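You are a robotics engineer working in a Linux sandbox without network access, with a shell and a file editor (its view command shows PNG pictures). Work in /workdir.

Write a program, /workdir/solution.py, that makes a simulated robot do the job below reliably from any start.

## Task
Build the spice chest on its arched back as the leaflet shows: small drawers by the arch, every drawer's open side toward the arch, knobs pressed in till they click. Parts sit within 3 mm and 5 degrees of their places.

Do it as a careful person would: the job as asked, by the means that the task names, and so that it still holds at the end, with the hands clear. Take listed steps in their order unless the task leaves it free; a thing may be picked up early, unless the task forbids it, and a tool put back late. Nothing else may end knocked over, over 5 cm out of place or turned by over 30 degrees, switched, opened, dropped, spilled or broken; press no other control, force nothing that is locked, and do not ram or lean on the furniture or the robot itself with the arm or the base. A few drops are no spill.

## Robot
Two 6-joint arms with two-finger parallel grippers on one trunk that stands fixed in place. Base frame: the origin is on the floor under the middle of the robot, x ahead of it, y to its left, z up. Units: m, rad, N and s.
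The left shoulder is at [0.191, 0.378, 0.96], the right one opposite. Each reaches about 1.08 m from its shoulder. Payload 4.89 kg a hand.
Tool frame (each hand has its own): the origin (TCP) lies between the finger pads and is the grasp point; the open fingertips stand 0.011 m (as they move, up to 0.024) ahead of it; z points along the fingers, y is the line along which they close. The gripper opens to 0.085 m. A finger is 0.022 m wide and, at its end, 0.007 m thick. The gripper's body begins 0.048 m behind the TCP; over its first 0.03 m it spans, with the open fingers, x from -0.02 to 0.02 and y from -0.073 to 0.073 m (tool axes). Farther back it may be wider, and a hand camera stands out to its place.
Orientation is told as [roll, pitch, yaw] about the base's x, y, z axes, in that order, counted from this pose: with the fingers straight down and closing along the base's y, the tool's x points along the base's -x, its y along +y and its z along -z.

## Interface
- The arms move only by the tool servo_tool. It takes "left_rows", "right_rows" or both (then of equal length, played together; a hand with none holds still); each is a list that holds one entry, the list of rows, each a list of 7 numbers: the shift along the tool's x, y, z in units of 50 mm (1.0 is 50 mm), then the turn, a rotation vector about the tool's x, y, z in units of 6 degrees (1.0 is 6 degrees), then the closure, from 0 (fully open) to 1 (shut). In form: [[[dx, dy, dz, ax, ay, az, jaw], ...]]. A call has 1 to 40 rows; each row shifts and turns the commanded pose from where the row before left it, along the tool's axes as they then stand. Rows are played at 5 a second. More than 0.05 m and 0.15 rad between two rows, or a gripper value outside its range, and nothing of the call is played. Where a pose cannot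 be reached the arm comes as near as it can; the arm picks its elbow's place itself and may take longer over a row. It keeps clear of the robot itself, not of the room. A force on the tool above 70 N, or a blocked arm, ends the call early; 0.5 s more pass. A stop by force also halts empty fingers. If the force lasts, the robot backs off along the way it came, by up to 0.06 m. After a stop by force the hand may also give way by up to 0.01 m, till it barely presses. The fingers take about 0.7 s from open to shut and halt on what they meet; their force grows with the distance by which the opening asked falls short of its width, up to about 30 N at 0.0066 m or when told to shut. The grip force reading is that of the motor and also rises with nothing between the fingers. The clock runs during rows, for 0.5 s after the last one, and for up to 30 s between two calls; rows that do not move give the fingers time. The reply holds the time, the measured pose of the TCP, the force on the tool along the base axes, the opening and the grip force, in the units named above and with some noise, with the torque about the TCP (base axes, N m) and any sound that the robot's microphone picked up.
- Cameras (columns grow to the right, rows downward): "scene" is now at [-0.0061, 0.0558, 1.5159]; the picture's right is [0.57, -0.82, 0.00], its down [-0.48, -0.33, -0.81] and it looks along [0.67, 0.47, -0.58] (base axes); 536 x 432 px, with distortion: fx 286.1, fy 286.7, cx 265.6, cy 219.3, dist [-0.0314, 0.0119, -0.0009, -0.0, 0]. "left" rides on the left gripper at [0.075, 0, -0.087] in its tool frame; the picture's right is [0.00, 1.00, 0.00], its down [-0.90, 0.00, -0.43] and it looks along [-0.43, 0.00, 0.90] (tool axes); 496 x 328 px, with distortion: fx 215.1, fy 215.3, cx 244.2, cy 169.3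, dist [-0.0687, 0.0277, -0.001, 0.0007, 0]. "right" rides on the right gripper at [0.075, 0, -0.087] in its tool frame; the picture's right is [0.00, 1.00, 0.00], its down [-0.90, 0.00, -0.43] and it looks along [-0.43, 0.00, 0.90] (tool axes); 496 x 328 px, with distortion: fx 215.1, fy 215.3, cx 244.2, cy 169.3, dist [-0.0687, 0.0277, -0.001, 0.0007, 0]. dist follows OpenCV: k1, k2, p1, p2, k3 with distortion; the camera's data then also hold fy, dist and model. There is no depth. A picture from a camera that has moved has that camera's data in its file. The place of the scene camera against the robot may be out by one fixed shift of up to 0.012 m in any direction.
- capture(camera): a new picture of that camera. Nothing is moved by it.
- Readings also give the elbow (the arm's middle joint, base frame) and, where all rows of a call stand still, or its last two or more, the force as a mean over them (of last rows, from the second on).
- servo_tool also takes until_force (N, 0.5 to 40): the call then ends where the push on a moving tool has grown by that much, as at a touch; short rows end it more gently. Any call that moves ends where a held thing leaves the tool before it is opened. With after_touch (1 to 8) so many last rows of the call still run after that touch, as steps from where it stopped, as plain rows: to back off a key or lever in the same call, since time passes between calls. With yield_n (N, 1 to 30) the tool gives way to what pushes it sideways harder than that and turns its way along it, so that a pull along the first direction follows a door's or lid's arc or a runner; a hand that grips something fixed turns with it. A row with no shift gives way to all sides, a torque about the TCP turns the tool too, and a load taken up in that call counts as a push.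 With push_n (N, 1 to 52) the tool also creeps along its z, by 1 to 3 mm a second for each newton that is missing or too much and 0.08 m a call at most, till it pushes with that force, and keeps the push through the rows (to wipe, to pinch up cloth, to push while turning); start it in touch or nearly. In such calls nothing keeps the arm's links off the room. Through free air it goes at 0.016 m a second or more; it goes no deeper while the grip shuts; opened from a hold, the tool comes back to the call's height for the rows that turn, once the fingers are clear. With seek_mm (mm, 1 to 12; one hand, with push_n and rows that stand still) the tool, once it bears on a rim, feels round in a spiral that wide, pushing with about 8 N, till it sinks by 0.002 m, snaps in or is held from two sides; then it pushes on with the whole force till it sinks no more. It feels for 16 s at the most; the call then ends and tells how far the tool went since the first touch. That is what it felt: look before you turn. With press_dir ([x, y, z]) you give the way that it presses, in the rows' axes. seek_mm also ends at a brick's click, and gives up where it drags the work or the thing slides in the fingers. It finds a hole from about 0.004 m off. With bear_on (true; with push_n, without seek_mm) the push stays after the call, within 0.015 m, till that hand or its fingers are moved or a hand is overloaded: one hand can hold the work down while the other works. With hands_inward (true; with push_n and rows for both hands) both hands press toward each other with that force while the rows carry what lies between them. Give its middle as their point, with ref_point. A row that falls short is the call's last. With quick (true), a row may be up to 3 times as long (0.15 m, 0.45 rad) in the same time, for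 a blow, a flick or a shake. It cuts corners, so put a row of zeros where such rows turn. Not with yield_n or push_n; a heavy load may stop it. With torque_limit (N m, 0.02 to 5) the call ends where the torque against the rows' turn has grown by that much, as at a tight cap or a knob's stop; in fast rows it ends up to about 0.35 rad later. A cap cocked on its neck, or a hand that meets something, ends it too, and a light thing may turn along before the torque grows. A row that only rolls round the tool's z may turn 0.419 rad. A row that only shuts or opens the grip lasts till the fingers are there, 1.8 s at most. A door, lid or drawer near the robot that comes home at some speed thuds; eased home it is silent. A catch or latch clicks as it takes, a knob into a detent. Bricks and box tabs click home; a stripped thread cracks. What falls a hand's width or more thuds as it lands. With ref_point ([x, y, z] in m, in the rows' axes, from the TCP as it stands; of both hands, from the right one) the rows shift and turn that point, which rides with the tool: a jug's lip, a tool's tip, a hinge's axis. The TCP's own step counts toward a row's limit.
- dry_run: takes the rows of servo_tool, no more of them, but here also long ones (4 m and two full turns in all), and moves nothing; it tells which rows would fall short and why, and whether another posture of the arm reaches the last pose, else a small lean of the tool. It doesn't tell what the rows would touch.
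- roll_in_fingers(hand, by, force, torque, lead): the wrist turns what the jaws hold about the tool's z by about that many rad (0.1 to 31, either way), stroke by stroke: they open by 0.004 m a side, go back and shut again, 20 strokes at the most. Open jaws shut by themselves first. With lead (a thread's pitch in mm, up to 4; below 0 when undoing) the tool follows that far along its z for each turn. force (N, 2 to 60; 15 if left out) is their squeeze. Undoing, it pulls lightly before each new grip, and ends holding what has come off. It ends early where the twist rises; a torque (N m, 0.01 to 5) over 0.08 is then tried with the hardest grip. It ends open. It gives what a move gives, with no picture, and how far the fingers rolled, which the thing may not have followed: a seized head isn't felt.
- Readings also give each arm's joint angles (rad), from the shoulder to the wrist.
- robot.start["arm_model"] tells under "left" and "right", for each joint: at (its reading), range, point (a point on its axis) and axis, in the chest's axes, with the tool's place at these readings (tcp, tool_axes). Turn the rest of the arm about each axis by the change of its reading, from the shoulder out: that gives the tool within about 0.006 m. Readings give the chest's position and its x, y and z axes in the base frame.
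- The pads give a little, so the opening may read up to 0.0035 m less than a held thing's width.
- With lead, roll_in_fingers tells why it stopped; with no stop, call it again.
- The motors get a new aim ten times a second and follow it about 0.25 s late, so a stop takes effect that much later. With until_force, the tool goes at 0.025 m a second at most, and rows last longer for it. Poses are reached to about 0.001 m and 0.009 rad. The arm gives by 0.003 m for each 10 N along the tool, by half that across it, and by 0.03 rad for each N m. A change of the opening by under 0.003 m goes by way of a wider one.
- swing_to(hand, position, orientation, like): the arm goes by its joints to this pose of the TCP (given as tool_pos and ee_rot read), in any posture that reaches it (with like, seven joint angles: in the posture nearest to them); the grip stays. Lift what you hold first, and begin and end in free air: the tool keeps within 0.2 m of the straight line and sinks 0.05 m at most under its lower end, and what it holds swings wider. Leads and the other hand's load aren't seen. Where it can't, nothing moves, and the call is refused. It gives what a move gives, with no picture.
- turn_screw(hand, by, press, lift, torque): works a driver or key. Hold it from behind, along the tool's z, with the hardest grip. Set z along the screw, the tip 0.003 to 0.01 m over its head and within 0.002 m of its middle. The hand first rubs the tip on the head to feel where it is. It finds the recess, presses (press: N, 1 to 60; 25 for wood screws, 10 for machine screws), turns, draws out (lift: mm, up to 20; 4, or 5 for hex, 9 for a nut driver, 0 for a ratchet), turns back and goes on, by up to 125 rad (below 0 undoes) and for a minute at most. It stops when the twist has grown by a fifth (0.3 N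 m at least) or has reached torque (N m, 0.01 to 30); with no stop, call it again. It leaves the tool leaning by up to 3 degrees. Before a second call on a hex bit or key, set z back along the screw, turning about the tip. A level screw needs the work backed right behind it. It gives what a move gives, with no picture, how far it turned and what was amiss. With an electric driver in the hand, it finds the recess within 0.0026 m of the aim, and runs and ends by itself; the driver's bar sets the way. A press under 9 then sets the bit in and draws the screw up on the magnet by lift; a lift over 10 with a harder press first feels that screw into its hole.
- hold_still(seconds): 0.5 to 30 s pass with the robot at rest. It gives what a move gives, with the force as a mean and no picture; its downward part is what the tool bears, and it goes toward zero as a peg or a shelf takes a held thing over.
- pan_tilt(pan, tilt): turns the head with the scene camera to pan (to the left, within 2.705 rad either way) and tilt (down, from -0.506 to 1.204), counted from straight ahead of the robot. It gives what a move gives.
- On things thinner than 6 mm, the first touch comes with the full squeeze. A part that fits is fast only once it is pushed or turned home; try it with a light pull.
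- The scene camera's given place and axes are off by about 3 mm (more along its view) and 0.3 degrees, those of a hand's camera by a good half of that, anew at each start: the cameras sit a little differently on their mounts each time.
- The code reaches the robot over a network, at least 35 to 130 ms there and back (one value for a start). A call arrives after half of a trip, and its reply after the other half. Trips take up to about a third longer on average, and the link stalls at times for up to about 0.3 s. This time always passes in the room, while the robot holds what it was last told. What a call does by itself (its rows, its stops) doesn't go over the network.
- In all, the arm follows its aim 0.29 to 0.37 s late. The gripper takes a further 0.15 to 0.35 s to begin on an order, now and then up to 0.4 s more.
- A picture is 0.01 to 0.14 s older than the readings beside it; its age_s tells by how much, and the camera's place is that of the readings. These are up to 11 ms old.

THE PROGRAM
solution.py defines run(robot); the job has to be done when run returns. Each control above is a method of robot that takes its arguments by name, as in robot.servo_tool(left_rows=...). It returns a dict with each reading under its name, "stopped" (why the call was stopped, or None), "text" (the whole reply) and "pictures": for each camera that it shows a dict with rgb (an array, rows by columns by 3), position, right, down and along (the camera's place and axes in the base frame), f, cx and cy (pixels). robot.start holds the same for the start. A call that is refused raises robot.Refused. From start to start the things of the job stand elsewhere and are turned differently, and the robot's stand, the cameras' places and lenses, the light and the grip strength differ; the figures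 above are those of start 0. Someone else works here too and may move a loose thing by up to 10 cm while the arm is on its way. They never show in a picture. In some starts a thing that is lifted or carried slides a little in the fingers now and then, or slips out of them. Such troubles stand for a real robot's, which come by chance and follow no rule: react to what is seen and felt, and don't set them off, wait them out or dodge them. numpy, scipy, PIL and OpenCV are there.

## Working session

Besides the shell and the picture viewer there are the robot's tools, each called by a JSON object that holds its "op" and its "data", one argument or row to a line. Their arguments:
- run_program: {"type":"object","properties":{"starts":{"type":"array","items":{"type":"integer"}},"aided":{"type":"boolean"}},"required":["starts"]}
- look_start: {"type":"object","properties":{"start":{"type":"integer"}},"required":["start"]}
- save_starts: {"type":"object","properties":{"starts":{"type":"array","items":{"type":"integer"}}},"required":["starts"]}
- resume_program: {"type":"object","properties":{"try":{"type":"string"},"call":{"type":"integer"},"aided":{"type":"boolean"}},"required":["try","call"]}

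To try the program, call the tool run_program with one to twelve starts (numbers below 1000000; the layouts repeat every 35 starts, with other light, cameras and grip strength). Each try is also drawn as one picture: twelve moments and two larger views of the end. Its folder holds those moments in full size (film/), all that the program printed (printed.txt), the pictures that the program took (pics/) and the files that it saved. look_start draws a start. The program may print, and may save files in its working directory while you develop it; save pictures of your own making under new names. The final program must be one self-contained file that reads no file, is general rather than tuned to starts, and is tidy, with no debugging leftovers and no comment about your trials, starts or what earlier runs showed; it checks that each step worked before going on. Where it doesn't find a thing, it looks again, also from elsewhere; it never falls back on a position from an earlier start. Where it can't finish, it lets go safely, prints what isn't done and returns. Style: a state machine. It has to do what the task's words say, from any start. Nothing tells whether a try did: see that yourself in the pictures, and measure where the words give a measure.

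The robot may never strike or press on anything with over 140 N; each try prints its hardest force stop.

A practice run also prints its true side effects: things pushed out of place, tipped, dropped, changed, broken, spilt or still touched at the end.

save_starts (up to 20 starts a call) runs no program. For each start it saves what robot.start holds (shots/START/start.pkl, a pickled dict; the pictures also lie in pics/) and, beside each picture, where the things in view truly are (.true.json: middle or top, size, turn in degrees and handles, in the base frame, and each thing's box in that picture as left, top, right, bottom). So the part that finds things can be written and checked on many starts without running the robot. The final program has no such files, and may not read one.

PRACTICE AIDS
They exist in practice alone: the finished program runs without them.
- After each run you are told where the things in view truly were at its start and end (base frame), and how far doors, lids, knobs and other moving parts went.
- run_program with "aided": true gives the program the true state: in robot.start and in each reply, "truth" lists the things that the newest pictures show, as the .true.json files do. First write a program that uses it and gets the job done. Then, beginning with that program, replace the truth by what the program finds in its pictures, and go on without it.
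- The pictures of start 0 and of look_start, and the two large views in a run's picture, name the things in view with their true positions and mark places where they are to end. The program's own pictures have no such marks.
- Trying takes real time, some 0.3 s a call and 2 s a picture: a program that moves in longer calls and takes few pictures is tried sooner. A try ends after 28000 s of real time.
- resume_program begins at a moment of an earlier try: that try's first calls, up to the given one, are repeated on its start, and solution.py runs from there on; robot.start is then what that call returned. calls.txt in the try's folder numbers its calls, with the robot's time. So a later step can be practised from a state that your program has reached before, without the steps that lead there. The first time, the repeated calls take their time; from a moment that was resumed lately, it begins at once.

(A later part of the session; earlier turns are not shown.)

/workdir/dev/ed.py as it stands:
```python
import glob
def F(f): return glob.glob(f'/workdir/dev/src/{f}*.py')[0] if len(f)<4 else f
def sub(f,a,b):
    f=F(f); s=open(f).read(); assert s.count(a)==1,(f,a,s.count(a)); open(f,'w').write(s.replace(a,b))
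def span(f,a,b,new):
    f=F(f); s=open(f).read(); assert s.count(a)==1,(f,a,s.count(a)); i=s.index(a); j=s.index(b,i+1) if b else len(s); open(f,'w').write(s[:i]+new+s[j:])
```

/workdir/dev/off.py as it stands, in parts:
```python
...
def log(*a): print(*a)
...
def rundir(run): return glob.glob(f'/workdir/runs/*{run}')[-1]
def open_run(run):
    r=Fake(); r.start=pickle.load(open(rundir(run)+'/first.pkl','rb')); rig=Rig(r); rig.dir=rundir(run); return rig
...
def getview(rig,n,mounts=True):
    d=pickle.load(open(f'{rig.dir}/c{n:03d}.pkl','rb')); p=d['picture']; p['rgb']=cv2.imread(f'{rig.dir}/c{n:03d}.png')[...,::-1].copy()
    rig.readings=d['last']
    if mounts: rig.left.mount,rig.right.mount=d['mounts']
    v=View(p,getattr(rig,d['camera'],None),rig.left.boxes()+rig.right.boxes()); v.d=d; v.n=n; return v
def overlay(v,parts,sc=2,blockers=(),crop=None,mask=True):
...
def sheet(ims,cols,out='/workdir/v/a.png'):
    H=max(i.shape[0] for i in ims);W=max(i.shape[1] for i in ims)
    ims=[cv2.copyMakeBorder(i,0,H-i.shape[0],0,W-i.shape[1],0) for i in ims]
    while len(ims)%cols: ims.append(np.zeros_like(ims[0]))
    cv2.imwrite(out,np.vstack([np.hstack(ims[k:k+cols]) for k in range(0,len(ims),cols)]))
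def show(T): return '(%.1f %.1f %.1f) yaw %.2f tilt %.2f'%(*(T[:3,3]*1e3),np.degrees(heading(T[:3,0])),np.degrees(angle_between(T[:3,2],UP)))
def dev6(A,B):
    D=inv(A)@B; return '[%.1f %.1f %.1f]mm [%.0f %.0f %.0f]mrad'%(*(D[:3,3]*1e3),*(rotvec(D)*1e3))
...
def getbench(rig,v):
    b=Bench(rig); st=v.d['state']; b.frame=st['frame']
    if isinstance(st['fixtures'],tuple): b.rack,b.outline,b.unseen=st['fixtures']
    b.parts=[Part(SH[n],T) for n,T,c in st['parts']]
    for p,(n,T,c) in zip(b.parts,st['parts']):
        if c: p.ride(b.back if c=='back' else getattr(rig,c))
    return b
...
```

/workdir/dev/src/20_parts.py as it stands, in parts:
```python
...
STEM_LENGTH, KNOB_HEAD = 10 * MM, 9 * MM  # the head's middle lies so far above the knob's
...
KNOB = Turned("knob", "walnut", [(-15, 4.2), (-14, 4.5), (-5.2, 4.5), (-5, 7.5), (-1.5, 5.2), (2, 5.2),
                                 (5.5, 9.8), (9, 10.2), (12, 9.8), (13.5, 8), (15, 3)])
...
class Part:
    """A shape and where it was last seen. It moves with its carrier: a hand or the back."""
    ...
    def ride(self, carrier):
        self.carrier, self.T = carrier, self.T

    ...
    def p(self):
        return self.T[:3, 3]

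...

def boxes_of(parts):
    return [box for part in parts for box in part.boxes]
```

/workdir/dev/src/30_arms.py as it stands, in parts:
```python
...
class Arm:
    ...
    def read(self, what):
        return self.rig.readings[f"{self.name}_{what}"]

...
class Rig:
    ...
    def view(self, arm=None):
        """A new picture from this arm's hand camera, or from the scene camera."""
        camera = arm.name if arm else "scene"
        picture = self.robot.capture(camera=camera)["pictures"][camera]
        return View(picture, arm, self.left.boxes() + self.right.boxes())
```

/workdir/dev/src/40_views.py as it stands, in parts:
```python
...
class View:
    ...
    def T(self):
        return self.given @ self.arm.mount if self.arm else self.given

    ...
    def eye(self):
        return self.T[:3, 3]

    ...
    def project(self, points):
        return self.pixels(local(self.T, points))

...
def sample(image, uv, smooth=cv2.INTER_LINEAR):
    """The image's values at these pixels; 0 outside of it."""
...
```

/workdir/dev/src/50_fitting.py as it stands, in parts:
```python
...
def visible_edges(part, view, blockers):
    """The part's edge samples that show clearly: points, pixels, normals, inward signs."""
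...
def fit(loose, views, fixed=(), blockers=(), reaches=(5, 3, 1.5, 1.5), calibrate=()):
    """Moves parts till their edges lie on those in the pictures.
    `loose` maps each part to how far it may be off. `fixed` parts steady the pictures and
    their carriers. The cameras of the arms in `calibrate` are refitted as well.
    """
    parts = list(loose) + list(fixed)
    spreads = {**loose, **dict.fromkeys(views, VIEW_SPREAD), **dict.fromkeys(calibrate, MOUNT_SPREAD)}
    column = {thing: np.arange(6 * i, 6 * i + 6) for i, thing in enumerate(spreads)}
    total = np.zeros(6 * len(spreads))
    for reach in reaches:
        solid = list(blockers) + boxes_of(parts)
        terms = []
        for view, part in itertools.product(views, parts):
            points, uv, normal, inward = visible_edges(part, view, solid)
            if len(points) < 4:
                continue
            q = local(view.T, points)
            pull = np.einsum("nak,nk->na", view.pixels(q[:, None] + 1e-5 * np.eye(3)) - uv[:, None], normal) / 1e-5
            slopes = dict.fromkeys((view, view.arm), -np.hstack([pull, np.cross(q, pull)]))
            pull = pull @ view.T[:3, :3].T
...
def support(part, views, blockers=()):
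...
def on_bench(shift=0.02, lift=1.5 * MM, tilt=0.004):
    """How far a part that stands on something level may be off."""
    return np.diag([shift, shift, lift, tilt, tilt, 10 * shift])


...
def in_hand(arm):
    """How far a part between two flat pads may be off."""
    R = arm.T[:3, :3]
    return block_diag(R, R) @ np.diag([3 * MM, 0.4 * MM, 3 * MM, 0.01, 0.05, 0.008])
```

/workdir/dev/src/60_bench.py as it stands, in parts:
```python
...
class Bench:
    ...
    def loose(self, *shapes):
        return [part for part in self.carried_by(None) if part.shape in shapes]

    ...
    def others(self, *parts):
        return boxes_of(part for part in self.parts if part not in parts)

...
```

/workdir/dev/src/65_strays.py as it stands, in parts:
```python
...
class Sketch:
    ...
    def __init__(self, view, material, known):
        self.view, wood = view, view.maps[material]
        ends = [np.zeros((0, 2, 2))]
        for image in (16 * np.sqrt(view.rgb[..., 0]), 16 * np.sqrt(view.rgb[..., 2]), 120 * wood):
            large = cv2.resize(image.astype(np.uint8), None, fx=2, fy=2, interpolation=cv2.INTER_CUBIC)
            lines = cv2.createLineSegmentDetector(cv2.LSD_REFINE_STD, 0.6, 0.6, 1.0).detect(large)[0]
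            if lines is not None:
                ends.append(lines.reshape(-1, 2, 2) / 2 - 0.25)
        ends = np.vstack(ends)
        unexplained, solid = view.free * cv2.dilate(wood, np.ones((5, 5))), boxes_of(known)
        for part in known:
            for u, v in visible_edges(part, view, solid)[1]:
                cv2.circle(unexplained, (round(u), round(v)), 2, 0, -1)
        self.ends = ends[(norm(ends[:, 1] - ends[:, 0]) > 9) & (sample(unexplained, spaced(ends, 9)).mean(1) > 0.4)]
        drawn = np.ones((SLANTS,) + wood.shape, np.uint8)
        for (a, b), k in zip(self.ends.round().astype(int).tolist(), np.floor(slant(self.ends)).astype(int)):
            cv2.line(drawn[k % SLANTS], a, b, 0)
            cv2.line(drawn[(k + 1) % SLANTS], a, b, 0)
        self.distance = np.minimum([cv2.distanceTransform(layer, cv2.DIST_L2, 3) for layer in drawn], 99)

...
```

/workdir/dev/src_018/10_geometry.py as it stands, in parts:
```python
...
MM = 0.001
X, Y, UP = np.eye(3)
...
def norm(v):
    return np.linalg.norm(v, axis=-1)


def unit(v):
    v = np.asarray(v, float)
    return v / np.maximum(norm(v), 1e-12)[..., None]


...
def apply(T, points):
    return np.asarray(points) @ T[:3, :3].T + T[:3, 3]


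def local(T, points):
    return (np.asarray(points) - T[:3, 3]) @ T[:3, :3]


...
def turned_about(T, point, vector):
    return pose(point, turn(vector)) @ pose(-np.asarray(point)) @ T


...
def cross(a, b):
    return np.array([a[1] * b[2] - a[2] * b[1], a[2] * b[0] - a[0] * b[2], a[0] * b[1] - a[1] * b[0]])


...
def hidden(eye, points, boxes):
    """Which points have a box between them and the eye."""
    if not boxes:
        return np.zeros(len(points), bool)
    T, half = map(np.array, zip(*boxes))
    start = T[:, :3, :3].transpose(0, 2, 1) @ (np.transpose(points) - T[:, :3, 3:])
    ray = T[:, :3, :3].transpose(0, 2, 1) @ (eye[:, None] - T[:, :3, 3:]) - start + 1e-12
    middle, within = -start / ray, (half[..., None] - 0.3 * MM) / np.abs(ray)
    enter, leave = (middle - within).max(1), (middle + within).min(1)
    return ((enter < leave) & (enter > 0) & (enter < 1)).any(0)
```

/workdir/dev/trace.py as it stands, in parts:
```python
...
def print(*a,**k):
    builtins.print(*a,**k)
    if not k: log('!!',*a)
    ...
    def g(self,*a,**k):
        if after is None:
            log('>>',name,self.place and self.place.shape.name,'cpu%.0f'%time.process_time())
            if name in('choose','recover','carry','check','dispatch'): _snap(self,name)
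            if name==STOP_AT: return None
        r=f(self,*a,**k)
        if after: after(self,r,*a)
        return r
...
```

```bash
cd /workdir && cp -r dev/src dev/src_021 && grep -n "hidden(\|visible_edges(" dev/src/* dev/*.py | cut -c1-190; cat dev/ev_measure.py
```

```text
dev/src/10_geometry.py:145:def hidden(eye, points, boxes):
dev/src/50_fitting.py:10:def visible_edges(part, view, blockers):
dev/src/50_fitting.py:28:    keep = ~sliver & ~end_on & (sample(view.free, uv) > 0.99) & ~hidden(view.eye, points, blockers)
dev/src/50_fitting.py:68:            points, uv, normal, inward = visible_edges(part, view, solid)
dev/src/50_fitting.py:108:        points, uv, normal, inward = visible_edges(part, view, list(blockers) + part.boxes)
dev/src/60_bench.py:134:                if (arm.reaches(T, 0.015) and not hidden((T @ CAMERA)[:3, 3], [target], blockers)[0]
dev/src/65_strays.py:34:            for u, v in visible_edges(part, view, solid)[1]:
dev/src/70_finding.py:91:    peaks = peaks[np.any([~hidden(view.eye, plane.points[tuple(peaks.T)], taken) for view in views], 0)]
dev/src/70_finding.py:109:            borne = hidden(point, [point - UP * (head[2] + 4 * MM)], solid)[0]
dev/src/70_finding.py:188:        shown = (sample(view.free, uv) > 0.99) & ~hidden(view.eye, points, blockers)
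dev/mc.py:28:            if c>0 or hidden(part.p,[part.p-UP*.02],b.others(part)+b.rack)[0]: break
dev/off.py:23:        P,uv,n,inw=visible_edges(p,v,boxes_of(parts)+list(blockers))
exec(open('/workdir/dev/off.py').read())
for run in sys.argv[1:]:
    rig=open_run(run); L=open(rig.dir+'/log.txt').read().split('\n'); o=[]; o2=[]; k=0
    for i,l in enumerate(L):
        if l.startswith('>> check'):
            n=int(L[i+1].split()[0][1:]); vs=[getview(rig,n),getview(rig,n+1)]; b=getbench(rig,vs[0])
            pl,p=[(pl,p) for pl in LEAFLET for p in b.built if p.shape is pl.shape and norm(p.offset[:2,3]-(pl.x,pl.y))<.01][-1]
            fit_chest(b,vs,{p:on_bench(MM)}); h=stands_proud(b,p,pl,vs); o.append(p.shape.name[:2]+':'+('None' if h is None else '%.1f'%(h*1e3)))
        if l.startswith('>> align'):
            n=int(L[i+1].split()[0][1:]) if 'capture' in L[i+1] else int(L[i+2].split()[0][1:])
            vs=[getview(rig,n),getview(rig,n+1)]; b=getbench(rig,vs[0]); p=[q for q in b.parts if q.carrier in rig.arms][0]
            s=fit_chest(b,vs,reaches=(6,3,1.5)); t=fit_in_hand(b,p,vs); o2.append('%.2f/%.2f'%(s.share,t.share))
    print(run,*o); print('    ',*o2)
```

```bash
cd /workdir && python3 - <<'E'
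exec(open('dev/ed.py').read())
sub('10','"""Which points have a box between them and the eye."""','"""Which points lie well within a box, or have one between them and the eye."""')
sub('10','(enter < leave) & (enter > 0) & (enter < 1)','(enter < leave) & (leave * norm(eye - points) > 2 * MM) & (enter < 1)')
sub('50','''    keep = ~sliver & ~end_on & (sample(view.free, uv) > 0.99) & ~hidden(view.eye, points, blockers)''','''    blockers = list(blockers) + part.boxes * (part.shape is not KNOB)
    keep = ~sliver & ~end_on & (sample(view.free, uv) > 0.99) & ~hidden(view.eye, points, blockers)''')
sub('50','''        solid = list(blockers) + boxes_of(parts)
''','')
sub('50','''visible_edges(part, view, solid)''','''visible_edges(part, view, [*blockers, *boxes_of(parts, part)])''')
sub('50','visible_edges(part, view, list(blockers) + part.boxes)','visible_edges(part, view, blockers)')
sub('20','''def boxes_of(parts):
    return [box for part in parts for box in part.boxes]''','''def boxes_of(parts, *but):
    return [box for part in parts if part not in but for box in part.boxes]''')
sub('60','boxes_of(part for part in self.parts if part not in parts)','boxes_of(self.parts, *parts)')
sub('65','unexplained, solid = view.free * cv2.dilate(wood, np.ones((5, 5))), boxes_of(known)','unexplained = view.free * cv2.dilate(wood, np.ones((5, 5)))')
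sub('65','visible_edges(part, view, solid)','visible_edges(part, view, boxes_of(known, part))')
sub('/workdir/dev/off.py','boxes_of(parts)+list(blockers)','boxes_of(parts,p)+list(blockers)')
E
cat > dev/knobs.py <<'E'
exec(open('/workdir/dev/off.py').read())
import re
def events(run):
    """(state, shape, captures) in order"""
    out=[]
    for l in open(rundir(run)+'/log.txt'):
        if l.startswith('>>'): out.append([l.split()[1],' '.join(l.split()[2:-1]),[],[]])
        elif 'capture' in l and out: out[-1][2].append(int(l.split()[0][1:]))
        elif out: out[-1][3].append(l)
    return out
E
cat > /tmp/d.py <<'E'
exec(open('/workdir/dev/knobs.py').read())
for s in (0,6,9,14):
    for e in events(f'021_start{s}'):
        if e[1]=='knob' and e[0] in('pick','align','enter'): print(s,e[0],e[2],*[l.strip()[:130] for l in e[3] if not l.startswith('  #')][:2])
E
python3 /tmp/d.py
```

```text
0 pick [398] grasped knob left cost 0.19 (979.0 263.0 755.9) yaw 107.92 tilt 0.23 w 0.0204 [0.1 0.7 -0.0]mm [-0 -0 -0]mrad sup 0.74 32
0 align [405, 407, 408] at [1.6 0.9 22.1]mm [7 5 3]mrad slid [0.1 0.0 0.4]mm [2 -0 0]mrad chest (625.4 463.7 748.9) yaw 49.73  sup 0.77 50 0.64 2460
0 enter [] h [-0.4 1.3 2.5]mm [-3 -1 3]mrad
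0 pick [420] grasped knob left cost 0.00 (933.9 358.7 755.8) yaw 109.21 tilt 0.11 w 0.0203 [-0.2 0.2 0.0]mm [-0 0 0]mrad sup 0.82 37
0 align [427, 429, 430] at [-1.7 0.7 27.8]mm [5 1 -3]mrad slid [-0.7 1.1 0.6]mm [2 2 0]mrad chest (625.1 463.9 749.0) yaw 49.79  sup 0.68 46 0.67 2432
0 enter [] h [0.7 -1.4 10.4]mm [-3 0 6]mrad * h [0.6 0.7 1.4]mm [-4 2 -3]mrad
0 pick [444] grasped knob left cost 1.15 (863.0 465.6 755.2) yaw -62.27 tilt 179.91 w 0.0146 [0.4 0.4 -0.1]mm [0 0 0]mrad sup 0.82 44
0 pick [461] grasped knob left cost 0.95 (709.5 240.6 748.1) yaw -35.72 tilt 76.00 w 0.0204 [-0.2 0.0 -0.2]mm [-0 2 0]mrad sup 0.81 30
0 align [468, 470, 471] at [-0.8 1.0 26.4]mm [6 1 -6]mrad slid [0.2 -1.2 1.1]mm [7 -0 0]mrad chest (625.1 464.0 748.9) yaw 49.87  sup 0.65 38 0.67 2034
0 enter [] h [0.3 -0.5 0.7]mm [6 1 -6]mrad
0 pick [481] grasped knob left cost 0.95 (836.3 320.8 748.4) yaw -44.93 tilt 75.99 w 0.0208 [-0.8 -0.0 0.2]mm [-0 0 0]mrad sup 0.54 30
0 align [] !! align: there is no free way for the right arm
0 align [] !! align: there is no free way for the right arm
0 align [] !! align: there is no free way for the right arm
0 pick [504] grasped knob left cost 0.95 (838.1 318.1 747.7) yaw -35.58 tilt 76.00 w 0.0209 [-0.3 0.1 -0.5]mm [-0 1 0]mrad sup 0.63 30
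0 align [] !! align: there is no free way for the right arm
0 align [] !! align: there is no free way for the right arm
6 pick [304] grasped knob right cost 1.10 (810.8 -276.7 746.5) yaw -81.37 tilt 76.00 w 0.0214 [0.5 -0.3 1.3]mm [-0 5 1]mrad sup 0.72 33
6 align [312, 314, 315] at [0.1 1.1 26.5]mm [8 -0 -1]mrad slid [-0.1 0.6 0.7]mm [7 -1 0]mrad chest (732.6 -37.8 749.0) yaw -103.1 sup 0.57 30 0.61 2293
6 enter [] h [0.3 -0.6 7.2]mm [-4 -4 0]mrad * h [-1.1 1.0 7.5]mm [2 6 -1]mrad *
9 pick [331] grasped knob right cost 0.95 (856.7 -322.0 747.7) yaw -67.88 tilt 76.00 w 0.0211 [-0.3 -0.1 0.4]mm [0 -3 -1]mrad sup 0.74 30
9 align [338, 340, 341] at [0.8 1.8 25.7]mm [0 -6 5]mrad slid [0.4 1.5 0.7]mm [-2 -3 1]mrad chest (721.3 -40.8 748.9) yaw -104.6 sup 0.75 59 0.65 2337
9 enter [] h [0.6 0.3 2.6]mm [-10 -2 6]mrad
9 pick [353] grasped knob right cost 0.00 (900.4 -461.0 755.6) yaw 72.37 tilt 0.40 w 0.0211 [0.2 -0.5 0.0]mm [0 0 0]mrad sup 0.82 37
9 align [361, 363, 364] at [-0.7 2.7 26.3]mm [12 10 -2]mrad slid [-0.6 0.8 0.8]mm [17 8 0]mrad chest (721.5 -41.0 748.9) yaw -104.3 sup 0.65 45 0.70 3531
9 enter [] h [0.5 -0.1 1.9]mm [7 -0 -2]mrad
9 pick [374] grasped knob right cost 0.00 (940.6 -288.9 755.3) yaw 138.61 tilt 0.11 w 0.0207 [-0.0 -0.2 0.0]mm [0 -0 0]mrad sup 0.77 38
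9 align [381, 383, 384] at [1.7 1.7 25.0]mm [16 -12 1]mrad slid [0.6 0.5 -1.2]mm [10 -11 0]mrad chest (721.9 -40.8 749.1) yaw -104.4 sup 0.80 38 0.63 3378
9 enter [] h [-1.3 -0.1 3.0]mm [2 -2 8]mrad
14 pick [323] grasped knob right cost 0.00 (887.1 -133.9 756.2) yaw 99.00 tilt 0.00 w 0.021 [-0.3 -1.0 0.0]mm [0 0 0]mrad sup 0.78 33
14 align [331, 333, 334] at [2.3 -0.6 27.4]mm [16 2 0]mrad slid [-0.0 0.3 0.2]mm [8 0 0]mrad chest (756.7 49.2 749.0) yaw 178.14  sup 0.87 38 0.70 2764
14 enter [] h [-0.4 -0.0 2.3]mm [-0 2 1]mrad
14 pick [344] grasped knob right cost 0.00 (928.3 -331.1 755.8) yaw 69.91 tilt 0.29 w 0.0209 [-0.2 -0.8 0.0]mm [0 0 0]mrad sup 0.85 37
14 align [352, 354, 355] at [1.3 -0.5 28.2]mm [17 4 -4]mrad slid [-0.2 0.5 1.2]mm [14 6 0]mrad chest (757.0 49.4 749.0) yaw 178.25  sup 0.81 31 0.70 2887
14 enter [] h [-0.8 0.2 2.9]mm [-4 0 -4]mrad
14 pick [366] !! pick: the knob is no longer where it was
14 pick [374] grasped knob right cost 1.10 (890.1 -320.1 749.0) yaw 70.98 tilt 76.00 w 0.0207 [0.5 0.1 -0.6]mm [0 4 1]mrad sup 0.73 35
14 align [382, 384, 385] at [1.5 -0.1 25.9]mm [-1 3 0]mrad slid [-0.0 0.2 -0.3]mm [-0 0 -0]mrad chest (757.1 49.3 749.0) yaw 178.01  sup 0.67 43 0.64 2446
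14 enter [] h [-0.1 -1.0 9.2]mm [-3 -6 -0]mrad * h [-0.1 1.7 1.2]mm [-1 3 0]mrad
14 pick [399] grasped knob right cost 1.01 (884.5 -239.9 748.3) yaw 133.89 tilt 75.92 w 0.0248 [0.2 -0.0 0.0]mm [0 3 1]mrad sup 0.69 36
14 pick [415] grasped knob right cost 0.95 (715.4 -252.2 747.4) yaw -155.27 tilt 76.00 w 0.0205 [0.5 0.2 -0.7]mm [0 5 1]mrad sup 0.75 30
14 align [423, 425, 426] at [0.9 2.0 27.2]mm [3 -2 1]mrad slid [0.1 2.4 0.0]mm [6 0 -0]mrad chest (757.0 49.6 749.0) yaw 178.15  sup 0.76 32 0.71 2940
14 enter [] h [0.4 0.8 2.6]mm [-3 2 -1]mrad
```

```bash
cd /workdir && cat > /tmp/d.py <<'E'
exec(open('/workdir/dev/knobs.py').read())
def knob_spread(part,turns):
    R=part.carrier.T[:3,:3]
    S=block_diag(R,R)@np.diag([3*MM,.4*MM,3*MM,turns,turns,turns])
    S[:3,3:]=np.cross(KNOB_HEAD*part.T[:3,2],S[3:,3:].T).T
    return S
ims=[]
for s,ns in ((0,[468,470,471]),(6,[312,314,315]),(9,[338,340,341]),(14,[382,384,385]),(14,[423,425,426]),(9,[361,363,364])):
    rig=open_run(f'021_start{s}'); vs=[getview(rig,n) for n in ns]; b=getbench(rig,vs[-1]); g=[p for p in b.parts if p.carrier in rig.arms][0]
    res=[]
    for a,c in itertools.product(np.arange(-2,3)*.17,repeat=2):
        t=Part(KNOB,g.T@turned_about(np.eye(4),UP*KNOB_HEAD,(a,c,0))); t.ride(g.carrier)
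        fit({t:knob_spread(t,.1)},vs,blockers=b.others(g),reaches=(3,2,1.5)); res.append((support(t,vs,b.others(g)),t.T))
    res.sort(key=lambda r:-r[0].score); print(s,*['%s %.2f %d |'%(dev6(g.T,T),*su) for su,T in res[:3]])
    g.T=res[0][1]
    ims+=[overlay(v,[g],sc=6 if v.arm is not g.carrier else 4,crop=(g.p,300),mask=False,blockers=b.others(g)) for v in vs]
sheet(ims,6)
E
python3 /tmp/d.py
```

```text
0 [1.9 -1.6 2.6]mm [-182 -209 4]mrad 0.71 47 | [-0.0 -0.4 1.8]mm [5 8 7]mrad 0.69 48 | [-0.8 0.5 2.3]mm [47 100 11]mrad 0.72 41 |
6 [-0.2 2.4 0.8]mm [377 22 3]mrad 0.54 42 | [-2.6 1.3 0.7]mm [154 305 2]mrad 0.61 22 | [-1.4 0.6 -0.4]mm [121 154 3]mrad 0.52 48 |
9 [0.3 1.7 0.1]mm [-16 -34 -2]mrad 0.74 72 | [0.3 1.9 -0.6]mm [56 -29 -7]mrad 0.72 71 | [-0.9 2.1 -1.4]mm [139 106 -4]mrad 0.68 69 |
14 [-0.3 -0.2 0.8]mm [19 30 -3]mrad 0.78 58 | [-1.1 0.7 0.0]mm [21 123 -19]mrad 0.75 56 | [-1.2 -0.0 -0.1]mm [112 144 14]mrad 0.74 56 |
14 [-1.5 1.6 -0.7]mm [48 177 -4]mrad 0.86 42 | [-1.3 1.7 -0.7]mm [87 155 4]mrad 0.85 43 | [0.3 1.9 0.5]mm [22 -26 2]mrad 0.83 41 |
9 [-0.4 -0.2 -0.3]mm [84 83 7]mrad 0.72 68 | [-0.6 -0.1 0.0]mm [9 73 -1]mrad 0.72 66 | [-0.6 -0.5 -0.3]mm [13 107 1]mrad 0.70 64 |
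```

View /workdir/v/a.png

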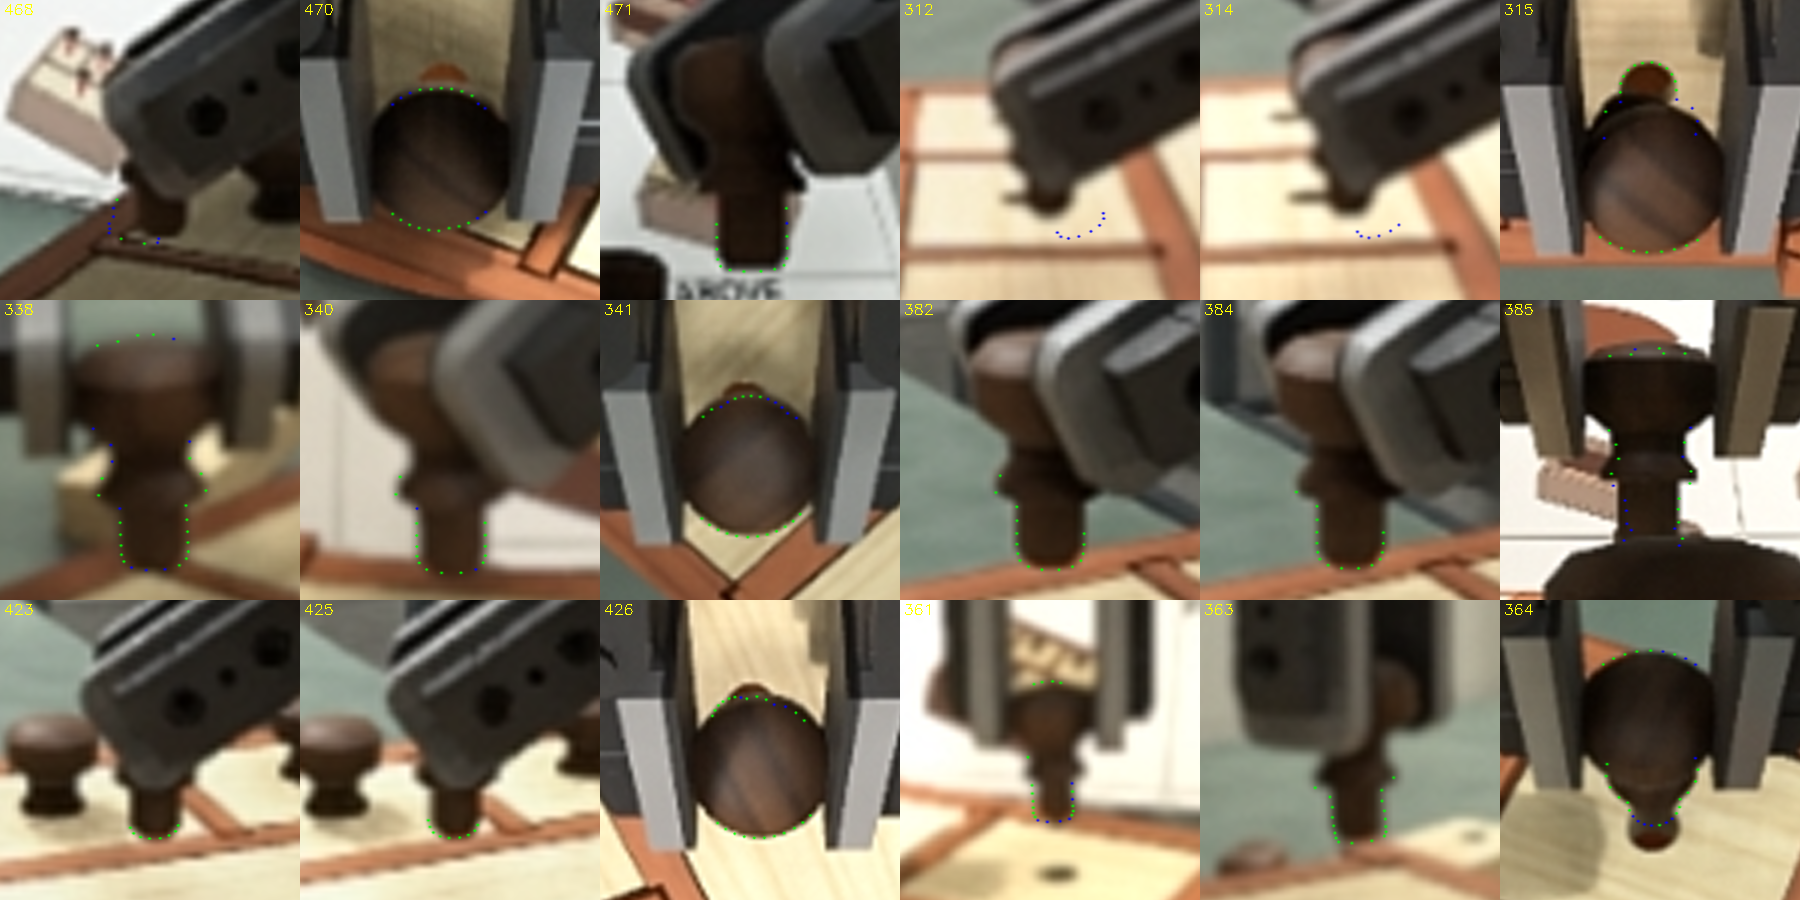

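```bash
cd /workdir && cat > /tmp/d.py <<'E'
exec(open('/workdir/dev/knobs.py').read())
ims=[]
for s,n in ((6,304),(14,366),(14,374),(14,399),(0,481),(0,504),(9,331),(0,461)):
    rig=open_run(f'021_start{s}'); v=getview(rig,n); b=getbench(rig,v); g=min(b.loose(KNOB),key=lambda k:norm(k.p-apply(v.arm.T,(0,0,.06))))
    ims.append(overlay(v,[g],sc=4,crop=(g.p,300),mask=False,blockers=b.others(g)))
    res=[]
    for a in np.arange(-3,4)*.2:
        t=Part(KNOB,turned_about(g.T,apply(g.T,UP*KNOB_HEAD),UP*a))
        fit({t:on_bench(10*MM,.5*MM)},[v],blockers=b.others(g),reaches=(7,3.5,1.5)); res.append((support(t,[v],b.others(g)),t.T))
    res.sort(key=lambda r:-r[0].score); print(s,n,show(g.T)[:34],*['%s %.2f %d |'%(show(T)[:34],*su) for su,T in res[:2]],[t['centre'] for t in v.d['truth'] if norm(t['centre']-g.p)<.02])
    g.T=res[0][1]
    ims.append(overlay(v,[g],sc=4,crop=(g.p,300),mask=False,blockers=b.others(g)))
sheet(ims,6)
E
python3 /tmp/d.py
```

```text
6 304 (812.1 -276.1 746.5) yaw -81.76 ti (808.3 -276.0 746.5) yaw -70.60 ti 0.76 44 | (811.4 -278.7 746.5) yaw -92.10 ti 0.75 44 | [[0.807, -0.276, 0.748]]
14 366 (894.2 -235.5 747.8) yaw -96.80 ti (897.4 -230.8 747.8) yaw -62.22 ti 0.40 44 | (898.3 -231.7 747.8) yaw -72.07 ti 0.36 44 | [[0.884, -0.24, 0.748]]
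14 374 (890.5 -320.7 749.0) yaw 70.74 til (890.4 -320.0 749.0) yaw 70.29 til 0.69 42 | (891.1 -320.3 749.0) yaw 74.39 til 0.63 42 | [[0.891, -0.321, 0.748]]
14 399 (884.6 -240.7 748.3) yaw 133.65 ti (884.4 -240.0 748.3) yaw 135.40 ti 0.74 41 | (884.5 -240.4 748.3) yaw 141.86 ti 0.59 43 | [[0.884, -0.24, 0.748]]
0 481 (837.1 320.3 748.4) yaw -44.59 til (836.9 317.1 748.4) yaw -54.06 til 0.47 44 | (841.4 314.9 748.4) yaw -78.38 til 0.46 44 | [[0.835, 0.317, 0.748]]
0 504 (837.7 317.7 747.7) yaw -35.70 til (836.5 316.2 747.7) yaw -38.56 til 0.76 44 | (836.9 315.9 747.7) yaw -33.40 til 0.73 44 | [[0.836, 0.316, 0.749]]
9 331 (856.8 -321.3 747.7) yaw -67.50 ti (856.7 -320.6 747.6) yaw -61.77 ti 0.68 44 | (861.4 -322.6 747.7) yaw -89.80 ti 0.58 44 | [[0.857, -0.321, 0.748]]
0 461 (709.5 240.4 748.1) yaw -36.14 til (709.5 240.3 748.0) yaw -37.37 til 0.69 44 | (709.9 239.8 748.1) yaw -43.21 til 0.67 44 | [[0.708, 0.239, 0.749]]
```

View /workdir/v/a.png

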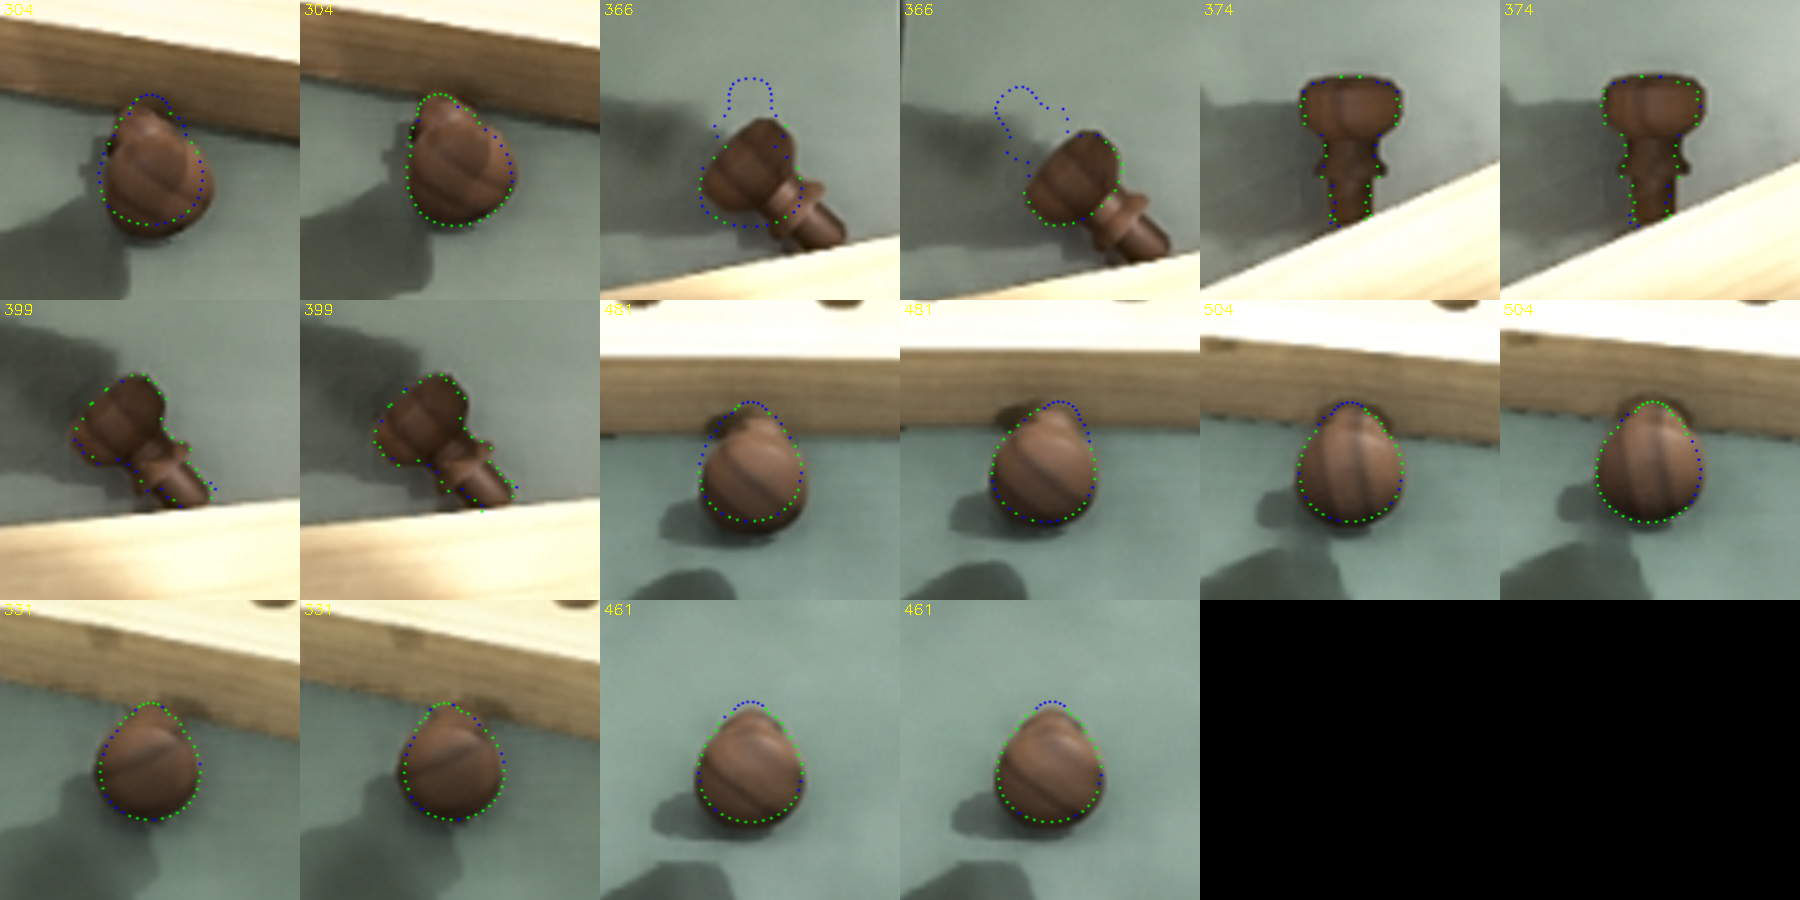

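```bash
cd /workdir && cat > /tmp/d.py <<'E'
exec(open('/workdir/dev/knobs.py').read())
ims=[]
def rect(v,T):
    e=local(T,v.eye); a=unit(cross(UP,e)); k=14
    r,z=np.meshgrid(np.arange(-14,14,1/k),np.arange(18,-18,-1/k))
    P=apply(T,(r[...,None]*a+z[...,None]*UP)*MM)
    im=(255*(np.clip(sample(v.rgb,v.project(P),cv2.INTER_CUBIC),0,255)/255)**.6).astype(np.uint8)[...,::-1].copy()
    for s in (1,-1): cv2.polylines(im,[np.column_stack([(14+s*KNOB.radius/MM)*k,(18-KNOB.z/MM)*k]).astype(np.int32)],False,(0,255,0))
    cv2.putText(im,'%d el%.0f d%.0f'%(v.n,np.degrees(np.arcsin(unit(e)[2])),norm(e)*1e3),(3,14),0,.5,(0,0,255)); return im
for s,ns,k in ((14,[374],0),(14,[399],0),(9,[338,340,341],0),(14,[382,384,385],2),(0,[468,470,471],2)):
    rig=open_run(f'021_start{s}'); vs=[getview(rig,n) for n in ns]; v=vs[k]; b=getbench(rig,vs[-1])
    g=([p for p in b.parts if p.carrier in rig.arms] or [min(b.loose(KNOB),key=lambda k:norm(k.p-apply(v.arm.T,(0,0,.06))))])[0]
    fit({g:in_hand(g.carrier) if g.carrier else on_bench(4*MM,.1*MM)},vs,blockers=b.others(g),reaches=(3,1.5)); ims.append(rect(v,g.T))
sheet(ims,5)
E
python3 /tmp/d.py
```

```text
(no output)
```

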